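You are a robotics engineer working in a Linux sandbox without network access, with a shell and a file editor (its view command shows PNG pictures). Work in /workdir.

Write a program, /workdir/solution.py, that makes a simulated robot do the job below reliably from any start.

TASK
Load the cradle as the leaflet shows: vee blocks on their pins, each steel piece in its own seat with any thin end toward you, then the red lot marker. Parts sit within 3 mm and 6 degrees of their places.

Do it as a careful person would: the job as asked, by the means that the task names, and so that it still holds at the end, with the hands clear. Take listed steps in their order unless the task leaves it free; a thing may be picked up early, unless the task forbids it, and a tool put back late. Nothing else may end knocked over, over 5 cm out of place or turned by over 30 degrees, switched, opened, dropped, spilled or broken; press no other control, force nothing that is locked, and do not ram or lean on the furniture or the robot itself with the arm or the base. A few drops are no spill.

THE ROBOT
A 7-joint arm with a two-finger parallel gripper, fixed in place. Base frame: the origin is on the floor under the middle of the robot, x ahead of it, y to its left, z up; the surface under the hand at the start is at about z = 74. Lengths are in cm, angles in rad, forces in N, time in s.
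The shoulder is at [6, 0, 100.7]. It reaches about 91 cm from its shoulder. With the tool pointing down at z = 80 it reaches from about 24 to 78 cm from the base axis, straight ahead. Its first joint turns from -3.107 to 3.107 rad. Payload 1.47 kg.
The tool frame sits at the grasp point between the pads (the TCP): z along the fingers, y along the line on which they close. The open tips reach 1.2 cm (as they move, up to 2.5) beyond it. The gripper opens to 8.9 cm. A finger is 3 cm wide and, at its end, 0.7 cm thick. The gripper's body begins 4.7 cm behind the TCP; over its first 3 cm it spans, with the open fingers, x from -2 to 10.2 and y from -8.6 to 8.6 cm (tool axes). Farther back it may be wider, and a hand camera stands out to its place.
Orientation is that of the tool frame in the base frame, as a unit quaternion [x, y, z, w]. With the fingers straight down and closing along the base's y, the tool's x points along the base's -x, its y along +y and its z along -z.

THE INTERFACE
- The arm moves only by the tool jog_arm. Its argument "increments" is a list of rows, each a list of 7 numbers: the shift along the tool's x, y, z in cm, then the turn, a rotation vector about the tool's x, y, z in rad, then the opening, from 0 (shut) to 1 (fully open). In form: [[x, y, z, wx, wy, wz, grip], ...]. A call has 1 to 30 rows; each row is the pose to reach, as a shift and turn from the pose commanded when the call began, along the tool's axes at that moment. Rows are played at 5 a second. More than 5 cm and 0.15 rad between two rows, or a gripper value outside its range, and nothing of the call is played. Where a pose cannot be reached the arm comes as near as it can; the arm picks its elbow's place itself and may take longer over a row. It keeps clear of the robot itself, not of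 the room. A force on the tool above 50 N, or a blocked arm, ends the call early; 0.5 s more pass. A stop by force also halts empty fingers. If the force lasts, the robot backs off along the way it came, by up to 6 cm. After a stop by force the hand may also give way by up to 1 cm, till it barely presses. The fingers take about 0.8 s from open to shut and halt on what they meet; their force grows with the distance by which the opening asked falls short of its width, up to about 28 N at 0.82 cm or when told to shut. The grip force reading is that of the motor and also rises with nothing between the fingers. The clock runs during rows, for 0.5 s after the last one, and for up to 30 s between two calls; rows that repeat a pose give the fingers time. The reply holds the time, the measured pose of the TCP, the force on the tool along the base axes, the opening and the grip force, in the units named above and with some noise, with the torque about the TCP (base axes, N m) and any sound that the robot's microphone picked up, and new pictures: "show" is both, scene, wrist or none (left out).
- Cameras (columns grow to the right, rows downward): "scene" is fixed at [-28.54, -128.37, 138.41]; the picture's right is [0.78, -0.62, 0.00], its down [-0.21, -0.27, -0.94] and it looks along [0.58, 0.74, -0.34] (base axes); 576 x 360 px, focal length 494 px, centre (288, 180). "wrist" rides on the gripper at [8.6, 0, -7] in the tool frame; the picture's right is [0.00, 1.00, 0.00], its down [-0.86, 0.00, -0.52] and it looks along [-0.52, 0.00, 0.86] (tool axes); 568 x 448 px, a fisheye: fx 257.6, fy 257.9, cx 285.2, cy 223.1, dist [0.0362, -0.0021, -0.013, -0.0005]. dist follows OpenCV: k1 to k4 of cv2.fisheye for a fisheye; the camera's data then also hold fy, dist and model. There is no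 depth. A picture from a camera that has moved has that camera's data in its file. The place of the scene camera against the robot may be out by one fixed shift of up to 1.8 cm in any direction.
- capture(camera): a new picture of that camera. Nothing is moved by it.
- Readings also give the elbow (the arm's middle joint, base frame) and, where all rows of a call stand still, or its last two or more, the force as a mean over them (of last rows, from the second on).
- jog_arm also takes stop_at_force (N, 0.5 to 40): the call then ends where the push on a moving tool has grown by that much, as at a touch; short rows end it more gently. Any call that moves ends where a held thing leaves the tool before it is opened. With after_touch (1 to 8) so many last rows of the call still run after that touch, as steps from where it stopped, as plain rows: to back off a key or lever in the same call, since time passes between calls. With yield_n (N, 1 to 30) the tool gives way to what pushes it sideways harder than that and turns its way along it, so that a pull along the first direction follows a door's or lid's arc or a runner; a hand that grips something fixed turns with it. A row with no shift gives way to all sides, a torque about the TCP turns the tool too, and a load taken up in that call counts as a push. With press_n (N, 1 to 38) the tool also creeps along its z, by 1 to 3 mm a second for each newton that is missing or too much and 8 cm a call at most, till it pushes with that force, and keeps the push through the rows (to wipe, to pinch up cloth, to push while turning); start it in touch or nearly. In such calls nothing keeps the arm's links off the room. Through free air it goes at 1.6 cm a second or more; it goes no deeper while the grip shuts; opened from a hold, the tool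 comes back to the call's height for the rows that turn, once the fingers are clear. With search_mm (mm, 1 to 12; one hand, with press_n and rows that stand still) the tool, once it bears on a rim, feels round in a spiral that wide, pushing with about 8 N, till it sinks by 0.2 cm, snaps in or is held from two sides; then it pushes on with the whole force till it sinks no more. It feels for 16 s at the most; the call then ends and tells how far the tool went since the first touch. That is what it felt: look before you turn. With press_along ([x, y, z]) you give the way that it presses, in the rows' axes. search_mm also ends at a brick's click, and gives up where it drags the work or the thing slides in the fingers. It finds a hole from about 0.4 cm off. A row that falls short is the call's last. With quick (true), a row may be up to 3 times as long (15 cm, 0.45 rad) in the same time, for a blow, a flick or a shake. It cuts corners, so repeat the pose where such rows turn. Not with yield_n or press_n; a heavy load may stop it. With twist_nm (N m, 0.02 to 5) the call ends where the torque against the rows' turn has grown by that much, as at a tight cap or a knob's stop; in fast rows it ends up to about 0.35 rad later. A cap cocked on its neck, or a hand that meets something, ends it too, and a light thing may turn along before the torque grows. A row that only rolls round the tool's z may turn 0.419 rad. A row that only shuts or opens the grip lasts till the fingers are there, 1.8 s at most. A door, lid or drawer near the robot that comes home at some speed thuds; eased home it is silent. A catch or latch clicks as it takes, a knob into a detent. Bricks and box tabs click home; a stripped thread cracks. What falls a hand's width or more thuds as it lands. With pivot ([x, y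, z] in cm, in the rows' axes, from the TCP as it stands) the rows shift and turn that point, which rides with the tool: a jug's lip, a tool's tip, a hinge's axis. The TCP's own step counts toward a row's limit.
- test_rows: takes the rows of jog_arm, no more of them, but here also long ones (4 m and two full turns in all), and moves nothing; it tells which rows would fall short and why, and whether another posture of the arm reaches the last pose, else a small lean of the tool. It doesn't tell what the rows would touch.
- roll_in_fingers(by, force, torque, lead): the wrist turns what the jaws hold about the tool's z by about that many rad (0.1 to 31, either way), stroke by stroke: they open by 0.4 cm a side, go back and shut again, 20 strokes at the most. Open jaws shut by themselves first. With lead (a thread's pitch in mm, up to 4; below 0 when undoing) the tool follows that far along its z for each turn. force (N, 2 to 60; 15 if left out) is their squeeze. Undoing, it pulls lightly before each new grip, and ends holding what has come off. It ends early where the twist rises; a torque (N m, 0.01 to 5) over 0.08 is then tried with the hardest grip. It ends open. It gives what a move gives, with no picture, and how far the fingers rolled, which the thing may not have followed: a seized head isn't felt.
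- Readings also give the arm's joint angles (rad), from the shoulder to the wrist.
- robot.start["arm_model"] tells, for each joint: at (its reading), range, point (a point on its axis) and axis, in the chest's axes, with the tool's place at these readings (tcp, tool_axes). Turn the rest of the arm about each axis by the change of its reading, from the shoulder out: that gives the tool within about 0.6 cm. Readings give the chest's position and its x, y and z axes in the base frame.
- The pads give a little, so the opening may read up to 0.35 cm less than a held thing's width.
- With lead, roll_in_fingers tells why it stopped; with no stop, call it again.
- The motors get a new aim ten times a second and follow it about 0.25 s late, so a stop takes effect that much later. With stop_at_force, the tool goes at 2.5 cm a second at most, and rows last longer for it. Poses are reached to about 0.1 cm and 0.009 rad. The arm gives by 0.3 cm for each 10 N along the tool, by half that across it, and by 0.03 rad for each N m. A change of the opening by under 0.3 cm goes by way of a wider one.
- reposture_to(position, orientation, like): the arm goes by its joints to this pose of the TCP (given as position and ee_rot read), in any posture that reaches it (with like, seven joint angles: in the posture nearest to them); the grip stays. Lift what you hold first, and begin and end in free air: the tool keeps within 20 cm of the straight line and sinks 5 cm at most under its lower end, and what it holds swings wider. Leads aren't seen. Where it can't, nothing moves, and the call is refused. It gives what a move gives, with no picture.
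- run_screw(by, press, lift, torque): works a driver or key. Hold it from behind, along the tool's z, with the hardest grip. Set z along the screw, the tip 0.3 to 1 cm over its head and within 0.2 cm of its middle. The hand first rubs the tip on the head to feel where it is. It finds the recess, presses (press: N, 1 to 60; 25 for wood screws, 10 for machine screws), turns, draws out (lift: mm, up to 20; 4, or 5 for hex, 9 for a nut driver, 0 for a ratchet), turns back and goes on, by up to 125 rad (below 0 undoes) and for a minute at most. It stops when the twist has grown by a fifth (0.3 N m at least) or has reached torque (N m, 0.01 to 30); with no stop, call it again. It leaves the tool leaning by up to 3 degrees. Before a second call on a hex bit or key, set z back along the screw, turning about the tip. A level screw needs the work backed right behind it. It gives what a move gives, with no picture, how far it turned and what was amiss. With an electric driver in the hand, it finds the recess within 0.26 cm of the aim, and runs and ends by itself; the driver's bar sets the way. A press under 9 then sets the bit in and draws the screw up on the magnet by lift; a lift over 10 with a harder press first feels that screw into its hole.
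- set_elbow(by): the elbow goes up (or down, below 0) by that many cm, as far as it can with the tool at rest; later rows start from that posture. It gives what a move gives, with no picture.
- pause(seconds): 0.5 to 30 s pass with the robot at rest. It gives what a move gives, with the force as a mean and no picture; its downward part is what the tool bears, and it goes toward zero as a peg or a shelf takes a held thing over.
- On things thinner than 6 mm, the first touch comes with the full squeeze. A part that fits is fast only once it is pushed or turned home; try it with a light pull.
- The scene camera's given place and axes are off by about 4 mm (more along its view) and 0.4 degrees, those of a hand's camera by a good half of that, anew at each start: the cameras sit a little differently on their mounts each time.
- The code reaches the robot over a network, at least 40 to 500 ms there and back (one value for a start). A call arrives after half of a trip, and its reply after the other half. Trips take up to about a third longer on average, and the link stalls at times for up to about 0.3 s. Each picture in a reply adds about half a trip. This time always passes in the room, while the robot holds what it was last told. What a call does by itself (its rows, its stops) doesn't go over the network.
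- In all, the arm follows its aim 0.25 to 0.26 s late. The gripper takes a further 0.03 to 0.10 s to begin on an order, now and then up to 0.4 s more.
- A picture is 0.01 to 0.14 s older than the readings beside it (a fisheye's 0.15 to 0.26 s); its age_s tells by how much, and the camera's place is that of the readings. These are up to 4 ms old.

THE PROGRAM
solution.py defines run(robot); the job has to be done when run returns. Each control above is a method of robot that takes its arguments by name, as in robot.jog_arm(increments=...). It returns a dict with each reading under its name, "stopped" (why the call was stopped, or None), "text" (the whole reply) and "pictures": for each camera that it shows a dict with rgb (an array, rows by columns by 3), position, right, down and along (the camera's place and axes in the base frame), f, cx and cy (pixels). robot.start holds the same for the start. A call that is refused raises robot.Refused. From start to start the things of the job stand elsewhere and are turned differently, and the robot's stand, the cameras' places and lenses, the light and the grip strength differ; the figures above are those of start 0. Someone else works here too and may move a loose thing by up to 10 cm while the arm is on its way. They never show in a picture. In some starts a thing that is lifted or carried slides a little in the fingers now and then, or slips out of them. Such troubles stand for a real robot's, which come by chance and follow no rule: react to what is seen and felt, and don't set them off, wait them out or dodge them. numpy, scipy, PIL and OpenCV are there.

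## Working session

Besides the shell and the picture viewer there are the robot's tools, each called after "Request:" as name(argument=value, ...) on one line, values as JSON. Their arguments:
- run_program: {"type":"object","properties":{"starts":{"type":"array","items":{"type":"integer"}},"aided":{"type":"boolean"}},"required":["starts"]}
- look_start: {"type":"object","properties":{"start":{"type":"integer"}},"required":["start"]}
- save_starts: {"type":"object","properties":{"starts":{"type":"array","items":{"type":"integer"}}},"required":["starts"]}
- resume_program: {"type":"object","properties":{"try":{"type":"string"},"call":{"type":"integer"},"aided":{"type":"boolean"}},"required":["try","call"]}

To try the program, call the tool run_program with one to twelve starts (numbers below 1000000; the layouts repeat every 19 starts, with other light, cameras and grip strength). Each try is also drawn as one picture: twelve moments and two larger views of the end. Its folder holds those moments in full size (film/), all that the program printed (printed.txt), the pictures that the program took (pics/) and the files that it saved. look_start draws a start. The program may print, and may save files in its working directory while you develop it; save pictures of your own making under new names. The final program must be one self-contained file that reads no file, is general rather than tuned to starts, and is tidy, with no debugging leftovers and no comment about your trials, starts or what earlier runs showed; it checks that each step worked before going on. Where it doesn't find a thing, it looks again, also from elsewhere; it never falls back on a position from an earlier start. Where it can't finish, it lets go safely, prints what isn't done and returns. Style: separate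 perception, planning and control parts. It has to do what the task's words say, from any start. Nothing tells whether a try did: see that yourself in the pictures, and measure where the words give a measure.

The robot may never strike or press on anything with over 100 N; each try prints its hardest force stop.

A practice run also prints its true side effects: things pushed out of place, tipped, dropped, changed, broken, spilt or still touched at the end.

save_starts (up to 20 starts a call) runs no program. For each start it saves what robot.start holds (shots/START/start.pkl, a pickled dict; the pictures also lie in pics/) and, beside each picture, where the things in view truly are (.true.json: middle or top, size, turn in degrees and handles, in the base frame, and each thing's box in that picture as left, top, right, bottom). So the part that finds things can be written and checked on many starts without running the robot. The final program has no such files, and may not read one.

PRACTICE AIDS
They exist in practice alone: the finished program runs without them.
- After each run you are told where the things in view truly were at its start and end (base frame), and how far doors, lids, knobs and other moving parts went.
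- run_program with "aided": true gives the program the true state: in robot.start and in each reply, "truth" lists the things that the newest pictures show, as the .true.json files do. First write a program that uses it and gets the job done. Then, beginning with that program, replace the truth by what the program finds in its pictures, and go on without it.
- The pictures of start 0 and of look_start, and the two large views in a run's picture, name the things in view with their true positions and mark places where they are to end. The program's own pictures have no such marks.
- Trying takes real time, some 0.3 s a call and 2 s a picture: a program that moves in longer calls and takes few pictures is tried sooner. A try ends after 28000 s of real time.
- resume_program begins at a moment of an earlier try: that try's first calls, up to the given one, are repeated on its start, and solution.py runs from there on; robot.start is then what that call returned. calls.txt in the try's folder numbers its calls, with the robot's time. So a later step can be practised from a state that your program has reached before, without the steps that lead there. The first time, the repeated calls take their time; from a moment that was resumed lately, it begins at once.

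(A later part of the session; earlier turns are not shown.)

```bash
cd /workdir && cat src/0_models.py src/1_percept.py
```

```text
"""Load the cradle as its leaflet shows: vee blocks, steel pieces, lot marker.

The file has five parts: models of the things, perception, planning, control and
the job that ties them together. Lengths are in cm, angles in rad, forces in N.
"""
from collections import Counter, namedtuple
from copy import copy
from functools import lru_cache
from itertools import product

import cv2
import numpy as np
from scipy.spatial import ConvexHull
from scipy.spatial.transform import Rotation

# =============================================================================
# Models: poses, solids, and the shapes of the things and of the hand
# =============================================================================

X, Y, Z = np.eye(3)


def unit(v):
    return v / (np.linalg.norm(v, axis=-1, keepdims=True) + 1e-12)


def turn(rotation_vector):
    return Rotation.from_rotvec(rotation_vector).as_matrix()


def turn_vector(matrix):
    return Rotation.from_matrix(matrix).as_rotvec()


def angle_between(a, b):
    return np.arctan2(np.linalg.norm(np.cross(a, b)), np.dot(a, b))


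def swing(a, b):
    """The shortest rotation vector that takes direction a to direction b."""
    return unit(np.cross(a, b)) * angle_between(a, b)


def ramp(value, low, high):
    """0 at low, 1 at high, and level beyond them."""
    return np.clip((value - low) / (high - low), 0, 1)


def grid(*axes):
    return np.stack(np.meshgrid(*axes, indexing="ij"), -1)


class Pose:
    """A rigid transform: position p and rotation matrix R."""

    def __init__(self, p=(0, 0, 0), R=np.eye(3)):
        self.p, self.R = np.array(p, float), np.array(R, float)

    def __matmul__(self, other):
        return Pose(self.apply(other.p), self.R @ other.R)

    def inverse(self):
        return Pose(-self.p @ self.R, self.R.T)

    def apply(self, points):
        return np.asarray(points, float) @ self.R.T + self.p

    def local(self, points):
        return (np.asarray(points, float) - self.p) @ self.R

    def shifted(self, by):
        return Pose(self.p + by, self.R)

    def turned(self, rotation_vector, about=None):
        R, about = turn(rotation_vector), self.p if about is None else about
        return Pose(about + R @ (self.p - about), R @ self.R)


def line_points(a, b, spacing):
    """Points spread along a segment, with their directions."""
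    a, b = np.array(a, float), np.array(b, float)
    count = max(1, int(np.linalg.norm(b - a) / spacing))
    steps = (np.arange(count)[:, None] + 0.5) / count
    return np.hstack([a + steps * (b - a), np.tile(unit(b - a), (count, 1))])


def box(xs, ys, zs):
    return np.array(list(product(xs, ys, zs)), float)


def ring(radius, z, count=16):
    angles = np.arange(count) * 2 * np.pi / count
    return np.c_[radius * np.cos(angles), radius * np.sin(angles), np.full(count, z)]


def drum(z0, z1, radius, count=16):
    return np.vstack([ring(radius, z0, count), ring(radius, z1, count)])


def prism_edges(corners, depth, spacing):
    """Edge points of a polygon that is drawn out along the vector depth."""
    corners = np.array(corners, float)
    segments = []
    for a, b in zip(corners, np.roll(corners, -1, 0)):
        segments += [(a, b), (a + depth, b + depth), (a, a + depth)]
    return np.vstack([line_points(a, b, spacing) for a, b in segments])


class Solid:
    """A union of convex pieces, with points on its sharp edges."""

    def __init__(self, pieces, edges=np.zeros((0, 6)), steps=()):
        self.pieces, self.edges, self.steps = pieces, edges, steps
        self.corners = np.vstack(pieces)
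        self.middle = (self.corners.min(0) + self.corners.max(0)) / 2
        self.radius = np.linalg.norm(self.corners - self.middle, axis=1).max()
        faces = [np.unique(ConvexHull(piece).equations.round(5), axis=0) for piece in pieces]
        most = max(map(len, faces))
        faces = np.array([np.resize(f, (most, 4)) for f in faces], np.float32).transpose(1, 0, 2)
        self.normals, self.offsets = faces[..., :3], faces[..., 3:]

    @classmethod
    def turned(cls, steps, spacing=0.4):
        """A round part along z; each step is (from, to, radius)."""
        circles = []
        for z0, z1, radius in steps:
            for z in (z0, z1):
                points = ring(radius, z, int(2 * np.pi * radius / (0.6 * spacing)))
                circles.append(np.hstack([points, unit(np.cross(Z, points))]))
        return cls([drum(*step) for step in steps], np.vstack(circles), steps)

    def distance(self, points):
        """Signed distance of points from the surface; it never overestimates."""
        return (self.normals @ points.T.astype(np.float32) + self.offsets).max(0).min(0)

    def first_hit(self, origin, directions, grow=0.0):
        """Where rays enter the solid, in lengths of their directions; inf for a miss."""
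        slope = self.normals @ directions.T.astype(np.float32)
        height = self.normals @ origin[:, None].astype(np.float32) + self.offsets - np.float32(grow)
        with np.errstate(divide="ignore", invalid="ignore"):
            at = -height / slope
        enter = np.where(slope < 0, at, 0).max(0)
        leave = np.where(slope >= 0, at, np.inf).min(0)
        return np.where(enter < leave, enter, np.inf).min(0)

    def outline(self, eye):
        """Edge points seen from eye, their outward directions and which are silhouette."""
        edges = [self.edges]
        away = np.hypot(eye[0], eye[1])
        for z0, z1, radius in self.steps:
            for side in (-1, 1) if away > radius else ():
                angle = np.arctan2(eye[1], eye[0]) + side * np.arccos(radius / away)
                foot = radius * np.array([np.cos(angle), np.sin(angle), 0])
                edges.append(line_points(foot + z0 * Z, foot + z1 * Z, 0.35))
        edges = np.vstack(edges)
        edges = edges[self.first_hit(eye, edges[:, :3] - eye, -0.02) > 1]
        points = edges[:, :3]
        across = unit(np.cross(edges[:, 3:], points - eye))
        ahead, behind = (np.isinf(self.first_hit(eye, points + s * across - eye)) for s in (0.06, -0.06))
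        across[behind] *= -1
        keep = ~(ahead & behind)
        return points[keep], across[keep], (ahead | behind)[keep]


PIN_HOLES = np.array([(-1.25, 0, 0), (1.25, 0, 0)])  # in the foot of a block


def vee_block(height):
    """A block with its origin in the middle of its foot, long along x."""
    half, flat, notch = 2.2, 1.85, height - 1.05
    profile = [(-half, 0), (half, 0), (half, height), (flat, height),
               (0, notch), (-flat, height), (-half, height)]
    wing = [(-0.5, 0), (half, 0), (half, height), (flat, height), (0, notch), (-0.5, notch - 0.3)]
    pieces = [np.array([(side * x, y, z) for x, z in wing for y in (-1, 1)]) for side in (-1, 1)]
    return Solid(pieces, prism_edges([(x, -1, z) for x, z in profile], 2 * Y, 0.28))


# The cradle's frame lies on the bench under its middle: x away from the robot, y to the left.
RAIL_X, RAIL_TOP, BAR_Y, BAR_HALF = 4.2, 2.4, 17.0, 1.15
SEAT_YS = (12.4, 6.2, 0.0, -6.2, -12.4)
PIN_HEIGHT, MARKER_PIN_HEIGHT = 1.0, 1.6


def cradle_solid():
    x0, x1, y0, y1 = RAIL_X - BAR_HALF, RAIL_X + BAR_HALF, BAR_Y - BAR_HALF, BAR_Y + BAR_HALF
    pieces = [box((s * x0, s * x1), (-y1, y1), (0, RAIL_TOP)) for s in (-1, 1)]
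    pieces += [box((-x1, x1), (s * y0, s * y1), (0, RAIL_TOP)) for s in (-1, 1)]
    rims = [[(-x, -y, 0), (x, -y, 0), (x, y, 0), (-x, y, 0)] for x, y in ((x0, y0), (x1, y1))]
    return Solid(pieces, np.vstack([prism_edges(rim, RAIL_TOP * Z, 0.6) for rim in rims]))


def fittings_solid():
    """The cradle's pins and bolt tabs."""
    pieces = [box((x - 0.3, x + 0.3), (-14, 14), (0, RAIL_TOP + PIN_HEIGHT)) for x in (-RAIL_X, RAIL_X)]
    pieces += [box((x - 1.1, x + 1.1), (y - 1, y + 1), (0, 0.9)) for x in (-3.6, 3.6) for y in (-19.2, 19.2)]
    return Solid(pieces + [box((-0.4, 0.4), (BAR_Y - 0.4, BAR_Y + 0.4), (0, RAIL_TOP + MARKER_PIN_HEIGHT))])


def board_solid():
    """The wooden tray of the steel pieces: a plate and two ribs with five shallow notches."""
    length, width, plate, notch, crest = 15.7, 7.2, 0.6, 1.38, 1.9
    pieces = [box((-length, length), (-width, width), (0, plate))]
    for x, y in product(np.linspace(-15.5, 15.5, 6), (-3, 3)):
        ends = np.clip([x - 3.1, x + 3.1], -length, length)
        pieces.append(np.vstack([box(ends, (y - 0.6, y + 0.6), (0, notch)), box([x], (y - 0.6, y + 0.6), [crest])]))
    rim = np.array([(-length, -width, 0), (length, -width, 0), (length, width, 0), (-length, width, 0)])
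    return Solid(pieces, prism_edges(rim, plate * Z, 0.8))


def leaflet_solid():
    """The leaflet on its stand, with the origin in the middle of its lower edge."""
    sheet = [(0, -21, 0), (0, 21, 0), (13.9, 21, 26.5), (13.9, -21, 26.5)]
    edges = [line_points(a, b, 1.0) for a, b in zip(sheet, np.roll(sheet, 1, 0))]
    return Solid([np.vstack([sheet, box([19.3], (-21, 21), [0])])], np.vstack(edges))


Kind = namedtuple("Kind", "name colour solid")
LOW = Kind("low vee block", "blue", vee_block(2.6))
HIGH = Kind("high vee block", "yellow", vee_block(3.29))
MARKER = Kind("lot marker", "red", Solid.turned([(0, 3.0, 1.3), (3.0, 4.25, 0.85)]))
DARK = Kind("dark round blank", "steel", Solid.turned([(-6.5, 6.5, 1.4)]))
BRIGHT = Kind("bright round blank", "steel", Solid.turned([(-6.2, 6.2, 1.3)]))
STEPPED = Kind("rusty stepped blank", "rust", Solid.turned([(-6.5, 2.7, 1.5), (2.7, 6.5, 0.9)]))
SHAFT = Kind("flanged shaft", "steel", Solid.turned([(-6.65, -5.85, 1.7), (-5.85, 5.5, 1.2), (5.5, 6.65, 1.0)]))
CRADLE = Kind("cradle", "steel", cradle_solid())
FITTINGS = Kind("pins and tabs", "steel", fittings_solid())
BOARD = Kind("board", "wood", board_solid())
LEAFLET = Kind("leaflet", "paper", leaflet_solid())
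BLOCKS, POLISHED = (LOW, HIGH), (DARK, BRIGHT, SHAFT)
RODS = POLISHED + (STEPPED,)


class Body:
    """A thing of some kind at some pose."""

    def __init__(self, kind, pose):
        self.kind, self.solid, self.pose = kind, kind.solid, pose

    @property
    def middle(self):
        return self.pose.apply(self.solid.middle)

    @property
    def corners(self):
        return self.pose.apply(self.solid.corners)

    def distance(self, points):
        return self.solid.distance(self.pose.local(points))

    def first_hit(self, origin, directions, grow=0.0):
        return self.solid.first_hit(self.pose.local(origin), directions @ self.pose.R, grow)


Seat = namedtuple("Seat", "name kind pose pin")


def leaflet_seats():
    """Each part's place in the cradle's frame, in the leaflet's order. Thin ends are at a rod's +z."""
    rods = (DARK, BRIGHT, STEPPED, STEPPED, SHAFT)
    blocks, pieces = [], []
    for (rail, x), (index, y) in product((("far", RAIL_X), ("near", -RAIL_X)), enumerate(SEAT_YS)):
        kind = HIGH if rail == "near" and rods[index] is STEPPED else LOW
        blocks.append(Seat(f"{rail} pins {index + 1}", kind, Pose([x, y, RAIL_TOP], turn(np.pi / 2 * Z)), PIN_HEIGHT))
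    for index, (kind, y) in enumerate(zip(rods, SEAT_YS)):
        height = RAIL_TOP + 1.5 + diameter(kind) / 2 / np.cos(np.pi / 6)
        pieces.append(Seat(f"seat {index + 1}", kind, Pose([0.15 * (kind is SHAFT), y, height], turn(-np.pi / 2 * Y)), 0))
    marker = Seat("the end pin", MARKER, Pose([0, BAR_Y, RAIL_TOP]), MARKER_PIN_HEIGHT)
    return sorted(blocks, key=lambda seat: seat.kind is HIGH) + pieces + [marker]


def diameter(kind):
    """The diameter of a round part's longest step."""
    return 2 * max(kind.solid.steps, key=lambda step: step[1] - step[0])[2]


def balance_point(kind):
    """Where a round part's centre of mass lies along its axis."""
    z0, z1, radius = np.transpose(kind.solid.steps)
    return np.average((z0 + z1) / 2, weights=(z1 - z0) * radius ** 2)


def misfit(body, pose):
    """By how many cm and rad a body is off a pose, its symmetries aside."""
    shift = np.linalg.norm(body.middle - pose.apply(body.solid.middle))
    tilt, yaw = (angle_between(body.pose.R[:, axis], pose.R[:, axis]) for axis in (2, 0))
    if body.kind in (DARK, BRIGHT):
        tilt = min(tilt, np.pi - tilt)
    return shift, max(tilt, min(yaw, np.pi - yaw) * (body.kind in BLOCKS))


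SEATS = leaflet_seats()


def resting(kind, R, spot):
    """A body turned by R that rests on a level surface with its middle over spot."""
    offsets = (kind.solid.corners - kind.solid.middle) @ R.T
    return Body(kind, Pose(spot - offsets[:, 2].min() * Z - R @ kind.solid.middle, R))


def lies_flat(body, height):
    """Whether a body rests squarely on a level surface at that height."""
    return abs(body.corners[:, 2].min() - height) < 0.1 and np.abs(body.pose.R[2]).max() > 0.9999


def finger_reach(opening):
    """How far the fingertips stand beyond the TCP; they move on an arc."""
    return np.interp(opening, [0, 2.2, 4.5, 6.7, 8.9], [2.5, 2.5, 2.35, 1.95, 1.25])


def finger_boxes(opening):
    """Tip, pad and knuckle of both fingers in the tool frame."""
    inner, tip = opening / 2, finger_reach(opening)
    sections = ((1.5, 0.7, 0.0, 0.6), (1.5, 1.45, 0.6, 4.2), (1.7, 2.7, 4.2, 7.2))
    return [box((-half, half), (side * inner, side * (inner + thick)), (tip - far, tip - near))
            for side in (-1, 1) for half, thick, near, far in sections]


# =============================================================================
# Perception: pictures, colours, and the fitting of models to edges
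# =============================================================================


class Camera:
    """What is learnt about the hand camera during a run."""

    def __init__(self, picture, tool):
        U, _, V = np.linalg.svd(np.array([picture["right"], picture["down"], picture["along"]]).T)
        self.mount = tool.inverse() @ Pose(picture["position"], U @ V)
        self.error = np.zeros(10)  # shift, turn, focal length, centre, edge bias
        self.bench_tint = None


class View:
    """One picture of the hand camera."""

    def __init__(self, picture, camera, tool, opening):
        self.picture, self.camera, self.tool, self.opening = picture, camera, tool, opening
        self.rgb = cv2.GaussianBlur(picture["rgb"].astype(np.float32), (0, 0), 0.6)
        self.apply_calibration()
        self.usable = self._free_of_hand()
        self._evidence = {}

    def apply_calibration(self):
        picture, error = self.picture, self.camera.error
        self.pose = self.tool @ self.camera.mount @ Pose(error[:3], turn(error[3:6]))
        self.focal = np.array([picture["f"], picture["fy"]]) * (1 + error[6])
        self.centre = np.array([picture["cx"], picture["cy"]]) + error[7:9]

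    def _distortion(self, angle):
        return np.polyval([*self.picture["dist"][::-1], 1], np.minimum(angle, 1.3) ** 2)

    def project(self, points):
        q = self.pose.local(points)
        off_axis = np.hypot(q[..., 0], q[..., 1]) + 1e-9
        angle = np.arctan2(off_axis, q[..., 2])
        return q[..., :2] * (angle * self._distortion(angle) / off_axis)[..., None] * self.focal + self.centre

    def mask(self, pieces, grow=0):
        """The pixels that convex pieces cover, widened by some pixels."""
        mask = np.zeros(self.rgb.shape[:2], np.uint8)
        for corners in pieces:
            sights = unit(corners - self.pose.p)
            axes = turn(swing(Z, sights.mean(0) + 1e-6))
            flat = sights @ axes
            if flat[:, 2].min() < 0.05 or (sights @ self.pose.R[:, 2]).max() < 0.3:
                continue
            rim = corners[cv2.convexHull((flat[:, :2] / flat[:, 2:]).astype(np.float32), returnPoints=False)[:, 0]]
            rim = np.linspace(rim, np.roll(rim, -1, 0), 10, endpoint=False, axis=1).reshape(-1, 3)
            cv2.fillPoly(mask, [np.round(self.project(rim) * 8).astype(np.int32)], 1, shift=3)
        return cv2.dilate(mask, disc(grow)) > 0

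    def cover(self, bodies, grow=0):
        return self.mask([b.pose.apply(piece) for b in bodies for piece in b.solid.pieces], grow)

    def _free_of_hand(self):
        rows, columns = np.indices(self.rgb.shape[:2])
        across, down = (columns - self.centre[0]) / self.focal[0], (rows - self.centre[1]) / self.focal[1]
        fingers = self.mask([self.tool.apply(b) for b in finger_boxes(self.opening)], 4)
        linkage = (down > 0.44) & (np.abs(across) > 0.055 * self.opening)
        return (np.hypot(across, down) < 1.08) & (down < 0.63) & ~fingers & ~linkage

    def chroma(self):
        """Log ratios of red and of blue to green."""
        logs = np.log(self.rgb + 4)
        return logs[..., ::2] - logs[..., 1:2]

    def evidence(self, colour):
        """For each pixel, from 0 to 1: is it of this material?"""
        if colour not in self._evidence:
            red, blue = np.moveaxis(self.chroma() - self.camera.bench_tint, -1, 0)
            value = COLOURS[colour](red, blue).astype(np.float32)
            if colour == "steel":  # wide glare on the bench and the fringes of blue things look like steel
                glare = cv2.morphologyEx(np.uint8(self.rgb.max(-1) > 248), cv2.MORPH_OPEN, disc(8))
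                value *= cv2.dilate(glare | np.uint8(blue - red > 0.58), disc(2)) == 0
                value = np.maximum(value, self._dark_amid_wood() * ramp(np.abs(red - blue), 0.22, 0.14)).astype(np.float32)
            self._evidence[colour] = value
        return self._evidence[colour]

    def _dark_amid_wood(self):
        """Dark pixels with wood on both sides; there steel mirrors the wood and loses its bluish tint."""
        wood = cv2.morphologyEx(np.uint8(self.evidence("wood") > 0.6), cv2.MORPH_OPEN, disc(3))
        amid = cv2.morphologyEx(wood, cv2.MORPH_CLOSE, np.ones((71, 71), np.uint8))
        return amid * ramp(self.rgb[..., 1] / np.percentile(self.rgb[self.usable, 1], 70), 0.65, 0.5)


COLOURS = {
    "blue": lambda r, b: ramp(b - r, 0.36, 0.66) * ramp(-r - 0.45 * b, 0.0, 0.06),
    "yellow": lambda r, b: ramp(-b - 1.5 * r, 0.15, 0.45),
    "red": lambda r, b: ramp(r + b, 0.25, 0.45) * ramp(r, 0.25, 0.45),
    "rust": lambda r, b: ramp(r + 0.6 * b, 0.1, 0.17) * ramp(r, 0.1, 0.2) * ramp(r + b, 0.42, 0.3),
    "wood": lambda r, b: ramp(r - b, 0.1, 0.22) * ramp(r + 0.6 * b, 0.17, 0.1) * ramp(-b - 1.5 * r, 0.4, 0.2),
    "steel": lambda r, b: ramp(b, 0.035, 0.09) * ramp(b - r, 0.6, 0.4) * ramp(r, 0.2, 0.1),
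    "paper": lambda r, b: ramp(np.hypot(1.5 * r, b), 0.05, 0.09),
    "bench": lambda r, b: ramp(np.hypot(1.5 * r, b), 0.09, 0.05),
}


def disc(radius):
    return cv2.getStructuringElement(cv2.MORPH_ELLIPSE, (2 * radius + 1,) * 2)


def sample(image, pixels):
    """Bilinear values of an image at an array of pixel positions; 0 outside."""
    pixels = np.asarray(pixels, np.float32)
    if image.dtype == bool:
        return sample(image.view(np.uint8), np.round(pixels)) > 0
    if pixels.size == 0:
        return np.zeros(pixels.shape[:-1] + image.shape[2:], image.dtype)
    values = cv2.remap(image, pixels.reshape(len(pixels), -1, 2), None, cv2.INTER_LINEAR)
    return values.reshape(pixels.shape[:-1] + image.shape[2:])


def bench_tint(view, height):
    """The commonest light colour within the arm's reach is that of the bench."""
    pixels = view.project(grid(np.arange(25, 90), np.arange(-60, 60), [height]).reshape(-1, 3))
    rgb = sample(view.rgb, pixels)
    light = sample(view.usable, pixels) & (rgb.max(1) < 250) & (rgb[:, 2] < 1.15 * rgb[:, 0]) & (rgb[:, 1] > 50)
    tints = sample(view.chroma(), pixels)[light]
    seeds = tints[::max(1, len(tints) // 200)]
    tint = seeds[(np.linalg.norm(seeds[:, None] - tints, axis=2) < 0.03).sum(1).argmax()]
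    for _ in range(5):
        tint = tints[np.linalg.norm(tints - tint, axis=1) < 0.05].mean(0)
    return tint


def hidden(eye, points, bodies, grow=0.15):
    """Which of the points lie behind or in one of the bodies."""
    rays = points - eye
    sights = unit(rays)
    result = np.zeros(len(points), bool)
    for body in bodies:
        near = np.linalg.norm(np.cross(sights, body.middle - eye), axis=1) < body.solid.radius + grow
        if near.any():
            result[near] |= body.first_hit(eye, rays[near], grow) < 1
    return result


Trace = namedtuple("Trace", "points pixels normals pull outer")


def trace(view, body, others, by_colour):
    """Where a body's visible edges should lie in a picture; by_colour keeps those that bound its colour.

    pull is how many pixels an edge moves outward for each cm of shift in the base frame.
    """
    eye = body.pose.local(view.pose.p)
    if not sample(view.usable, view.project(body.corners)).any() and body.solid.radius < 10:
        return None
    points, across, outer = body.solid.outline(eye)
    coloured = outer
    if body.kind in RODS:  # their end faces are of another colour
        onto_face = across[:, 2] * (eye[2] - points[:, 2])
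        across = np.where((~outer & (onto_face < 0))[:, None], -across, across)
        coloured = np.where(outer, onto_face < 0.5, np.abs(points[:, 2]) > 6)
    if by_colour and body.kind in POLISHED:  # the flanks of polished steel mirror the bench
        points = points * [0.82, 0.82, 1] + 0.25 * body.pose.R[2]
    points, across = body.pose.apply(points), across @ body.pose.R.T
    pixels = view.project(points)
    keep = sample(view.usable, pixels) & (coloured | (not by_colour))
    keep[keep] = ~hidden(view.pose.p, points[keep], others)
    points, across, outer, pixels = points[keep], across[keep], outer[keep], pixels[keep]
    if len(points) < 4:
        return None
    jacobian = np.stack([(view.project(points + 0.01 * axis) - pixels) / 0.01 for axis in (X, Y, Z)], -1)
    normals = unit(np.einsum("nij,nj->ni", jacobian, np.cross(across, points - view.pose.p)))[:, ::-1] * [1, -1]
    normals *= np.sign(np.einsum("ni,nij,nj->n", normals, jacobian, across))[:, None]
    return Trace(points, pixels, normals, np.einsum("ni,nij->nj", normals, jacobian), outer)


def measure_edges(view, edges, reach, colour=None):
    """How many pixels farther out than traced the picture's edges lie, and how sure each is."""
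    pixels, normals, along = edges.pixels, edges.normals, edges.normals[:, ::-1] * [1, -1]
    gap = 3 if colour else 1
    steps = np.arange(-2 * reach - gap, 2 * reach + gap + 1) / 2
    lines = pixels[:, None] + steps[:, None] * normals[:, None]
    image = view.evidence(colour) if colour else view.rgb
    profile = sum(sample(image, lines + side * along[:, None]) for side in (-1, 0, 1)) / 3
    drop = profile[:, :-2 * gap] - profile[:, 2 * gap:]
    if colour:
        strength, enough = drop, (0.15, 0.5)
    else:
        grey = drop.mean(-1, keepdims=True)
        strength, enough = np.linalg.norm(drop - 0.6 * grey, axis=-1), (1.5, 5.0)
    usable = sample(view.usable, lines)
    strength = strength * (usable[:, :-2 * gap] & usable[:, 2 * gap:])
    before, here, after = strength[:, :-2], strength[:, 1:-1], strength[:, 2:]
    steps = steps[gap + 1:-gap - 1]
    merit = here * (here >= before) * (here > after) * np.exp(-0.5 * (steps / (0.8 * reach)) ** 2)
    best = np.arange(len(pixels)), merit.argmax(1)
    bend = np.minimum(before[best] - 2 * here[best] + after[best], -1e-6)
    offset = steps[best[1]] + 0.25 * np.clip((before[best] - after[best]) / bend, -1, 1)
    return offset, ramp(here[best], *enough) * (merit[best] > 0)


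def robust_step(jacobian, offset, weight, noise, prior_offset, prior_spread):
    """One step of a least-squares fit that discounts outliers and respects a prior."""
    stiffness = 1 / np.asarray(prior_spread, float) ** 2
    step = np.zeros(jacobian.shape[1])
    for scale in noise * np.array([4, 2, 1, 1, 1]):
        w = weight / (1 + ((offset - jacobian @ step) / scale) ** 2) ** 2 / (3 * noise) ** 2
        step = np.linalg.solve(jacobian.T @ (w[:, None] * jacobian) + np.diag(stiffness),
                               jacobian.T @ (w * offset) + stiffness * prior_offset)
    return step


# A stage of a fit: how many pixels to search, by colour or by contrast, and the noise to expect.
COARSE = ((14, True, 4.0), (10, True, 3.0), (6, True, 2.0), (4, True, 1.5))
WIDE = ((9, False, 3.0), (6, False, 2.0), (4, False, 1.4))
FINE = ((3, False, 1.0), (2, False, 0.7), (2, False, 0.6))


def fit(body, views, others, spread, stages, axes=np.eye(3)):
    """The body moved onto its edges; spread is its freedom along and about axes."""
    anchor = body
    for reach, by_colour, noise in stages:
        rows = []
        for view in views:
            e = trace(view, body, others, by_colour)
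            if e:
                offset, weight = measure_edges(view, e, reach, by_colour and body.kind.colour)
                offset -= e.outer * view.camera.error[9]
                rows.append(np.c_[e.pull @ axes, np.cross(e.points - body.middle, e.pull) @ axes, offset, weight])
        if not rows:
            break
        rows = np.vstack(rows)
        back = np.r_[(anchor.middle - body.middle) @ axes, turn_vector(anchor.pose.R @ body.pose.R.T) @ axes]
        step = robust_step(rows[:, :6], rows[:, 6], rows[:, 7], noise, back, spread)
        body = Body(body.kind, body.pose.turned(axes @ step[3:], body.middle).shifted(axes @ step[:3]))
    return body


def calibrate(camera, views, bodies, others, stages):
    """Fit the camera's mounting and the places of bodies that stand at a known height together."""
    spread = np.r_[0.3, 0.3, 0.5, [0.006] * 3, 0.005, 1.0, 1.0, 0.3, [1.0, 1.0, 0.2] * len(bodies)]
    for reach, by_colour, noise in stages:
        rows = []
        for view, (index, body) in product(views, enumerate(bodies)):
            e = trace(view, body, [b for b in bodies + others if b is not body], by_colour)
            if not e:
                continue
            row = np.zeros((len(e.points), len(spread) + 2))
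            row[:, 0:3] = -e.pull @ view.pose.R
            row[:, 3:6] = -np.cross(e.points - view.pose.p, e.pull) @ view.pose.R
            row[:, 6] = (e.normals * (e.pixels - view.centre)).sum(1)
            row[:, 7:10] = np.c_[e.normals, e.outer]
            row[:, 10 + 3 * index:13 + 3 * index] = np.c_[e.pull[:, :2], np.cross(e.points - body.pose.p, e.pull)[:, 2]]
            row[:, -2:] = np.transpose(measure_edges(view, e, reach, by_colour and body.kind.colour))
            rows.append(row)
        rows = np.vstack(rows)
        back = np.r_[-camera.error, np.zeros(len(spread) - 10)]
        step = robust_step(rows[:, :-2], rows[:, -2] - rows[:, 9] * camera.error[9], rows[:, -1], noise, back, spread)
        camera.error = camera.error + step[:10]
        for body, (x, y, yaw) in zip(bodies, step[10:].reshape(-1, 3)):
            body.pose = body.pose.turned(yaw * Z).shifted([x, y, 0])
        for view in views:
            view.apply_calibration()
```

```bash
cd /workdir && cat src/2_detect.py
```

```text
def holes_show(block, view, others):
    """From 0 to 1 for each of a block's pin holes that should be in view: is there a dark spot?"""
    eye, holes = view.pose.p, block.pose.apply(PIN_HOLES)
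    facing = unit(holes - eye) @ block.pose.R[:, 2] > 0.3
    holes = holes[facing & sample(view.usable, view.project(holes)) & ~hidden(eye, holes, others)]
    middle, rim = (sample(view.rgb, view.project(holes[:, None] + ring(radius, 0, 8) @ block.pose.R.T)).sum(-1) + 12
                   for radius in (0.12, 0.65))
    return ramp(np.sort(middle)[:, 2] / np.sort(rim)[:, 1], 0.9, 0.7)


def wrong_way_up(block, views, others):
    """From 0 to 1: are the pin holes missing from a block's foot, or do they show where its vee should be?"""
    flipped = Body(block.kind, block.pose.turned(np.pi * block.pose.R[:, 0], block.middle))
    signs = [sign for view in views for sign in (*(1 - holes_show(block, view, others)), *holes_show(flipped, view, others))]
    return np.mean(signs) if signs else 0.0


def agreement(body, views, others, least=6):
    """From 0 to 1: how well the pictures bear out a body's colour and its edges.

    It is 0 where fewer than least outline points for each cm of the body's size are in view.
    """
    alike = [b for b in others if b.kind.colour == body.kind.colour]
    colours, supports, shares = [], [], []
    for view in views:
        rim, edges = (trace(view, body, others, by_colour) for by_colour in (True, False))
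        if rim and edges:
            inside, outside = (sample(view.evidence(body.kind.colour), rim.pixels + s * rim.normals) for s in (-2.5, 2.5))
            backed = hidden(view.pose.p, view.pose.p + 5 * (rim.points - view.pose.p), alike)
            colours += list(inside * (1 - outside * np.where(backed, 0.5, 1)))
            offset, weight = measure_edges(view, edges, 4)
            tolerance = np.maximum(1, 0.05 * np.linalg.norm(edges.pull, axis=1))
            supports += list(weight * np.exp(-0.5 * (offset / tolerance) ** 2))
            shares += list(np.where(edges.outer, 1, 0.4))
    if len(colours) < least * min(body.solid.radius, 10):
        return 0.0
    doubt = wrong_way_up(body, views, others) if body.kind in BLOCKS else 0
    return float(np.sqrt(np.mean(colours) * np.average(supports, weights=shares)) * (1 - 0.6 * doubt))


# =============================================================================
# Perception: finding the things
# =============================================================================


class TopView:
    """Several views laid over each other on a level raster, with known bodies left out."""

    def __init__(self, views, frame, xs, ys, cell, known=()):
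        self.frame, self.cell = frame, cell
        self.points = frame.apply(grid(np.arange(*xs, cell), np.arange(*ys, cell), [0])[:, :, 0])
        self.layers = []
        for view in views:
            pixels, sights = view.project(self.points), view.pose.p - self.points
            weight = sights[..., 2] ** 2 / np.linalg.norm(sights, axis=-1) ** 4
            self.layers.append((view, pixels, weight * sample(view.usable & ~view.cover(known, 2), pixels)))

    def evidence(self, colour):
        total = sum(weight * sample(view.evidence(colour), pixels) for view, pixels, weight in self.layers)
        return (total / (sum(weight for _, _, weight in self.layers) + 1e-6)).astype(np.float32)

    def matches(self, colour, shape, size, yaws, count=1):
        """Best (score, pose) at which the colour fills a shape, given by signed distance, but not its surround."""
        image, best = self.evidence(colour), []
        ticks = np.arange(-int(size / self.cell), int(size / self.cell) + 1) * self.cell
        scores = []
        for yaw in yaws:
            u, v, _ = np.moveaxis(grid(ticks, ticks, [0])[:, :, 0] @ turn(yaw * Z), -1, 0)
            inside, around = shape(u, v) < 0, np.abs(shape(u, v) - 1.5) < 0.8
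            kernel = inside / inside.sum() - around / around.sum()
            scores.append(cv2.filter2D(image, -1, kernel, borderType=cv2.BORDER_REPLICATE))
        score, index = np.max(scores, 0), np.argmax(scores, 0)
        for _ in range(count):
            at = np.unravel_index(score.argmax(), score.shape)
            best.append((float(score[at]), Pose(self.points[at], self.frame.R @ turn(yaws[index[at]] * Z))))
            u, v, _ = np.moveaxis(best[-1][1].local(self.points), -1, 0)
            score[shape(u, v) < 1.0] = -1
        return best


def rectangle(half_length, half_width):
    return lambda u, v: np.maximum(np.abs(u) - half_length, np.abs(v) - half_width)


WORK_AREA = (-32, 46), (-62, 60)  # x and y around the cradle
SURE, LIKELY = 0.82, 0.5  # levels of agreement
HALF_TURN = np.radians(np.arange(-90, 90, 3))
ON_BENCH = (2, 2, 0.01, 1e-4, 1e-4, 0.5)
ANYHOW = (2, 2, 2, 0.5, 0.5, 0.5)


def find_cradle(views, bench_height):
    """The cradle, or None: a steel ring with its x pointing away from the robot."""
    top = TopView(views, Pose([0, 0, bench_height + 2]), (10, 110), (-80, 80), 0.4)
    score, pose = top.matches("steel", lambda u, v: np.abs(rectangle(RAIL_X, BAR_Y)(u, v)) - 1.2, 23, HALF_TURN)[0]
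    if pose.R[:, 0] @ pose.p < 0:
        pose = pose.turned(np.pi * Z)
    return fit(Body(CRADLE, pose.shifted(-2 * Z)), views, [], ON_BENCH, COARSE[2:]) if score > 0.45 else None


def find_leaflet(views, cradle):
    top = TopView(views, cradle.pose, (6, 45), (-50, 50), 0.5, [cradle])
    score, pose = top.matches("paper", lambda u, v: np.where(u < 5, np.maximum(-u, np.abs(v) - 21), 9), 25,
                              HALF_TURN[15:-15])[0]
    return fit(Body(LEAFLET, pose), views, [], ON_BENCH, COARSE[1:] + FINE) if score > 0.25 else None


def find_board(views, cradle, known):
    top = TopView(views, cradle.pose.shifted(0.6 * Z), *WORK_AREA, 0.5, known)
    score, pose = top.matches("wood", rectangle(15.7, 7.2), 21, HALF_TURN)[0]
    return fit(Body(BOARD, pose.shifted(-0.6 * Z)), views, known, ON_BENCH, COARSE[1:] + FINE) if score > 0.35 else None


def find_bench(views, cradle):
    """The outline of the bench around the cradle, in the base frame."""
    top = TopView(views, cradle.pose, *WORK_AREA, 0.5)
    bench = cv2.morphologyEx(np.uint8(top.evidence("bench") > 0.4), cv2.MORPH_OPEN, disc(4))
    return cv2.convexHull(np.float32(np.vstack([top.points[bench > 0], cradle.corners])[:, :2]))


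def best_views(views, point, count=4):
    """The nearest views that show a point."""
    showing = [v for v in views if sample(v.usable, v.project(point + ring(1.5, 0, 6))).mean() > 0.4]
    return sorted(showing, key=lambda v: np.linalg.norm(v.pose.p - point))[:count]


def best_fit(guesses, views, others, spread, keep):
    """(agreement, body) of the best of some guesses; the most promising are fitted in full."""
    rough = [fit(guess, views, others, spread, COARSE[1:3]) for guess in guesses]
    if len(rough) > keep:
        rough = sorted(rough, key=lambda body: -agreement(body, views, others))[:keep]
    fitted = [fit(body, views, others, spread, COARSE[2:] + FINE) for body in rough]
    return max(((agreement(body, views, others), body) for body in fitted), key=lambda pair: pair[0])


def explain_small_part(kind, hint, views, others):
    """A block or the marker near a pose on the bench: upright if that fits, else fallen over or leaning."""
    yaws = [turn(yaw * Z) @ hint.R for yaw in np.radians(np.arange(0, 360, 45))]
    is_block = kind in BLOCKS
    results = [best_fit([resting(kind, R, hint.p) for R in yaws[:4 if is_block else 1]], views, others, ON_BENCH, 2)]
    if results[0][0] < SURE:
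        for side in (np.pi / 2 * X, np.pi * X, np.pi / 2 * Y)[:3 if is_block else 2]:
            score, body = best_fit([resting(kind, R @ turn(side), hint.p) for R in yaws], views, others, ON_BENCH, 3)
            results.append((score - 0.03, body))
    if max(score for score, _ in results) < SURE and len(views) > 1:
        score, body = best_fit([body for _, body in results], views, others, ANYHOW, 4)
        results.append((score - 0.08, body))
    return max(results, key=lambda pair: pair[0])


def finish(body, views):
    """A rod's lightness against what lies beside it, and how finely it is patterned along its middle."""
    lightness, pattern = [], []
    for view in views:
        eye = body.pose.local(view.pose.p)
        facing = unit(eye * [1, 1, 0])
        offsets = [np.cos(a) * 1.2 * facing + np.sin(a) * 1.2 * np.cross(Z, facing) for a in np.linspace(-0.9, 0.9, 9)]
        offsets += [away * np.cross(Z, facing) for away in (-4, -3, 3, 4)]
        pixels = view.project(body.pose.apply(np.array(offsets)[:, None] + np.arange(-3, 3, 0.05)[:, None] * Z))
        if sample(view.usable, pixels[4]).mean() > 0.8:
            light = np.log(sample(view.rgb, pixels)[..., 1] + 4)
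            lightness.append(np.median(light[:9]) - np.percentile(light[9:], 75))
            pattern.append(np.abs(cv2.blur(light[:9], (3, 1)) - cv2.blur(light[:9], (31, 1))).mean())
    return (np.median(lightness), np.median(pattern)) if lightness else (0.0, 0.012)


def explain_rod(kind, hint, views, others):
    """A steel piece near a pose on the bench, level or propped up, whichever way round fits better."""
    results = []
    for side in (1, -1)[:len(kind.solid.steps)]:
        guesses = [Body(kind, Pose(hint.p + (1.7 + 3 * abs(slope)) * Z, hint.R @ turn((side * np.pi / 2 + slope) * Y)))
                   for slope in (0, -0.25, 0.25)]
        results.append(best_fit(guesses, views, others, (2, 2, 0.7, 0.2, 0.2, 0.3), 2))
    return max(results, key=lambda pair: pair[0])


def explain_polished(hint, views, others):
    """One of the three grey steel pieces, told apart by lightness, by the shaft's grooves and by shape."""
    plain = explain_rod(BRIGHT, hint, views, others)
    lightness, pattern = finish(plain[1], views)
    if lightness < -0.62 and pattern < 0.02:
        return explain_rod(DARK, hint, views, others)
    flanged = explain_rod(SHAFT, hint, views, others)
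    return flanged if flanged[0] + 15 * (pattern - 0.012) > plain[0] else plain


class Scene:
    """What is known about the bench and the things on it."""

    def __init__(self, cradle):
        self.cradle, self.leaflet, self.board, self.bench = cradle, None, None, None
        self.loose, self.seated = [], {}

    @property
    def height(self):
        return self.cradle.pose.p[2]

    def fixtures(self):
        return [b for b in (self.cradle, Body(FITTINGS, self.cradle.pose), self.leaflet, self.board) if b]

    def bodies(self, but=None):
        return [b for b in self.fixtures() + self.loose + list(self.seated.values()) if b is not but]

    def screens(self, but=None):
        """The bodies that can hide a part from the camera."""
        return [b for b in self.bodies(but) if b.kind is not FITTINGS]

    def without(self, part):
        scene = copy(self)
        scene.loose = [b for b in self.loose if b is not part]
        return scene

    def place(self, seat):
        return self.cradle.pose @ seat.pose

    def inside_bench(self, point):
        """How far a point lies within the bench's edge."""
        return cv2.pointPolygonTest(self.bench, (float(point[0]), float(point[1])), True)

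    def missing(self):
        return Counter(s.kind for s in SEATS if s not in self.seated) - Counter(b.kind for b in self.loose)

    def find_furniture(self, views):
        self.leaflet = find_leaflet(views, self.cradle) or self.leaflet
        self.board = find_board(views, self.cradle, self.screens(self.board)) or self.board
        self.bench = find_bench(views, self.cradle)

    def find_parts(self, views, levels=(0,)):
        """Add the missing parts that the views show, on the bench or at other levels above it."""
        for level, colour in product(levels, ("red", "blue", "yellow", "rust", "steel")):
            kinds = [kind for kind in self.missing().elements() if kind.colour == colour]
            if kinds:
                for score, body in sorted(self._candidates(views, kinds, level), key=lambda pair: -pair[0]):
                    if score > LIKELY + 0.1 * (body.kind not in POLISHED) and self._has_room_for(body):
                        self.loose.append(body)

    def _candidates(self, views, kinds, level):
        kind, others = kinds[0], self.screens()
        alike = [b for b in self.bodies() if b.kind.colour in (kind.colour, "paper")]
        top = TopView(views, self.cradle.pose.shifted((level + 1.7) * Z), *WORK_AREA, 0.3, alike)
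        shape, size, yaws = (rectangle(6, 1), 9, HALF_TURN[::2]) if kind in RODS else (rectangle(1.7, 1), 5, HALF_TURN[::5])
        hints = [pose.shifted(-1.7 * Z) for score, pose in top.matches(kind.colour, shape, size, yaws, len(kinds) + 12)
                 if score > 0.35 and self.inside_bench(pose.p) > -1.5 and np.linalg.norm(pose.p - SHOULDER) < 95]
        for hint in hints[:len(kinds) + 2]:
            near = best_views(views, hint.p + 1.7 * Z)
            if kind in POLISHED:
                yield explain_polished(hint, near, others)
            else:
                yield (explain_rod if kind in RODS else explain_small_part)(kind, hint, near, others)

    def _has_room_for(self, body):
        return body.kind in self.missing() and all(b.distance(body.middle[None])[0] > 0.3 for b in self.screens())

    def measure(self, part, views):
        """Fit a loose part anew. Returns it, or forgets it and returns None if it is no longer there."""
        others = self.screens(part)
        if part.kind not in RODS and lies_flat(part, self.height):
            spread = ON_BENCH
        else:
            spread = (1, 1, 0.7, 0.2, 0.2, 0.3) if len(views) > 1 else (1, 1, 0.03, 0.005, 0.005, 0.3)
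        fits = [fit(part, views, others, spread, stages) for stages in (FINE, WIDE + FINE, COARSE + FINE)]
        score, body = max(((agreement(b, views, others), b) for b in fits), key=lambda pair: pair[0])
        self.loose.remove(part)
        log("measure", part.kind.name, round(score, 2), body.middle - part.middle)
        if score < LIKELY + 0.1 * (body.kind not in POLISHED) - 0.18 * (misfit(body, part.pose)[0] < 0.25):
            return None
        self.loose.append(body)
        return body

    def refresh(self, views, around, but=None):
        """Follow the loose parts near a point that are in plain view and no longer where they were."""
        for part in list(self.loose):
            if part is not but and np.linalg.norm(part.middle - around) < 18:
                others = self.screens(part)
                showing = [v for v in views if in_plain_view(v, part, others)]
                if showing and agreement(part, showing, others) < 0.35:
                    self.measure(part, showing)
        self.find_parts(views)


def in_plain_view(view, body, others):
    return np.mean(sample(view.usable, view.project(body.corners)) & ~hidden(view.pose.p, body.corners, others, -0.2)) > 0.7


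def poses_between_pads(body, tool):
    """The places to which a held body may have slid or turned."""
    pads, spin = tool.apply(box((-1.3, 0, 1.3), [0], (0, 1.2, 2.3))), tool.R[:, 1]
    if body.kind in RODS:
        pivot = body.pose.apply(Z * body.pose.local(tool.apply(2 * Z)))
        poses = [body.pose.shifted(slide * tool.R[:, 2]).turned(angle * spin, pivot)
                 for angle, slide in product(np.radians(np.arange(-170, 170, 4)), (0, 0.6))]
    else:
        poses = [body.pose.turned(angle * spin, body.middle).shifted(tool.R @ shift) for angle, shift in
                 product(np.radians(np.arange(-96, 97, 12)), box(np.linspace(-3, 3, 9), [0], np.linspace(-1.5, 3, 7)))]
    return [b for b in (Body(body.kind, pose) for pose in poses) if b.distance(pads).min() < -0.3]


def edge_support(body, view, reach):
    """The share of a body's outline that has a clear edge within some pixels."""
    edges = trace(view, body, [], False)
    if edges is None:
        return 0.0
    offset, weight = measure_edges(view, edges, reach)
    return np.sum(weight * np.exp(-2 * (offset / reach) ** 2)) / (len(weight) + 10)


def measure_held(body, view, others):
    """(agreement, body) for a part in the fingers, which may have slid along the pads or turned between them."""
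    def fitted(guess, spread, stages):
        result = fit(guess, [view], others, spread, stages, axes=view.tool.R)
        return agreement(result, [view], others, 1.5), result

    def covered(guess):
        return 0.0 if body.kind in RODS else gain[view.cover([guess])].sum() / max(0.6 * expected.sum(), 100)

    def likelihood(guess):
        shift, angle = misfit(guess, body.pose)
        return 0.5 * covered(guess) - 0.06 * ramp(shift + 2 * angle, 0.1, 0.4) - (0.05 if body.kind in RODS else 0.15) * angle

    expected = view.cover([body]) & view.usable
    gain = (view.evidence(body.kind.colour) - 0.4) * view.usable
    gain = np.where(view.cover([b for b in others if b.kind.colour == body.kind.colour], 2), np.minimum(gain, 0.1), gain)
    loose = (1, 0.05, 1, 0.005, 0.3, 0.01)
    by_colour = (1, 0.05, 0.02, 0.005, 0.1, 0.01) if body.kind in POLISHED else loose
    rough = fitted(body, by_colour, COARSE[:1] + COARSE)[1]
    results = [fitted(body, (0.04, 0.04, 0.02, 0.003, 0.006, 0.005), FINE), fitted(body, loose, WIDE + FINE),
               fitted(rough, loose, FINE), fitted(rough, loose, WIDE + FINE)]
    score, best = max(results, key=lambda pair: pair[0] + likelihood(pair[1]))
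    if score < 0.55 or misfit(best, body.pose)[0] > 0.5:
        guesses = poses_between_pads(body, view.tool)
        if body.kind in RODS:
            guesses = sorted(guesses, key=lambda guess: -edge_support(guess, view, 8))[:12]
        else:
            guesses = [fitted(guess, loose, COARSE)[1] for guess in sorted(guesses, key=likelihood)[-12:]]
        results += [fitted(guess, loose, WIDE + FINE) for guess in guesses]
    a, b = max(results, key=lambda pair: pair[0] + likelihood(pair[1])); axes = view.tool.R; log("held", np.array([results[0][0], score, a]), (b.middle - body.middle) @ axes, round((turn_vector(b.pose.R @ body.pose.R.T) @ axes)[1], 2))
    return max(results, key=lambda pair: pair[0] + likelihood(pair[1]))


def measure_seated(kind, place, views, others):
    """(agreement, body) for a part that should be at its place."""
    others, free = [b for b in others if b.kind is not CRADLE], 0.3 if len(views) > 1 else 0.02
    spread = (0.02, 0.05, 0.5, 0.005, 0.005, 0.005) if kind in RODS else (0.3, 0.3, free, 0.1 * free, 0.1 * free, 0.05)
    fits = [fit(Body(kind, place), views, others, spread, stages, axes=place.R) for stages in (FINE, COARSE[1:] + FINE)]
    return max(((agreement(body, views, others, 1.5), body) for body in fits), key=lambda pair: pair[0])
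```

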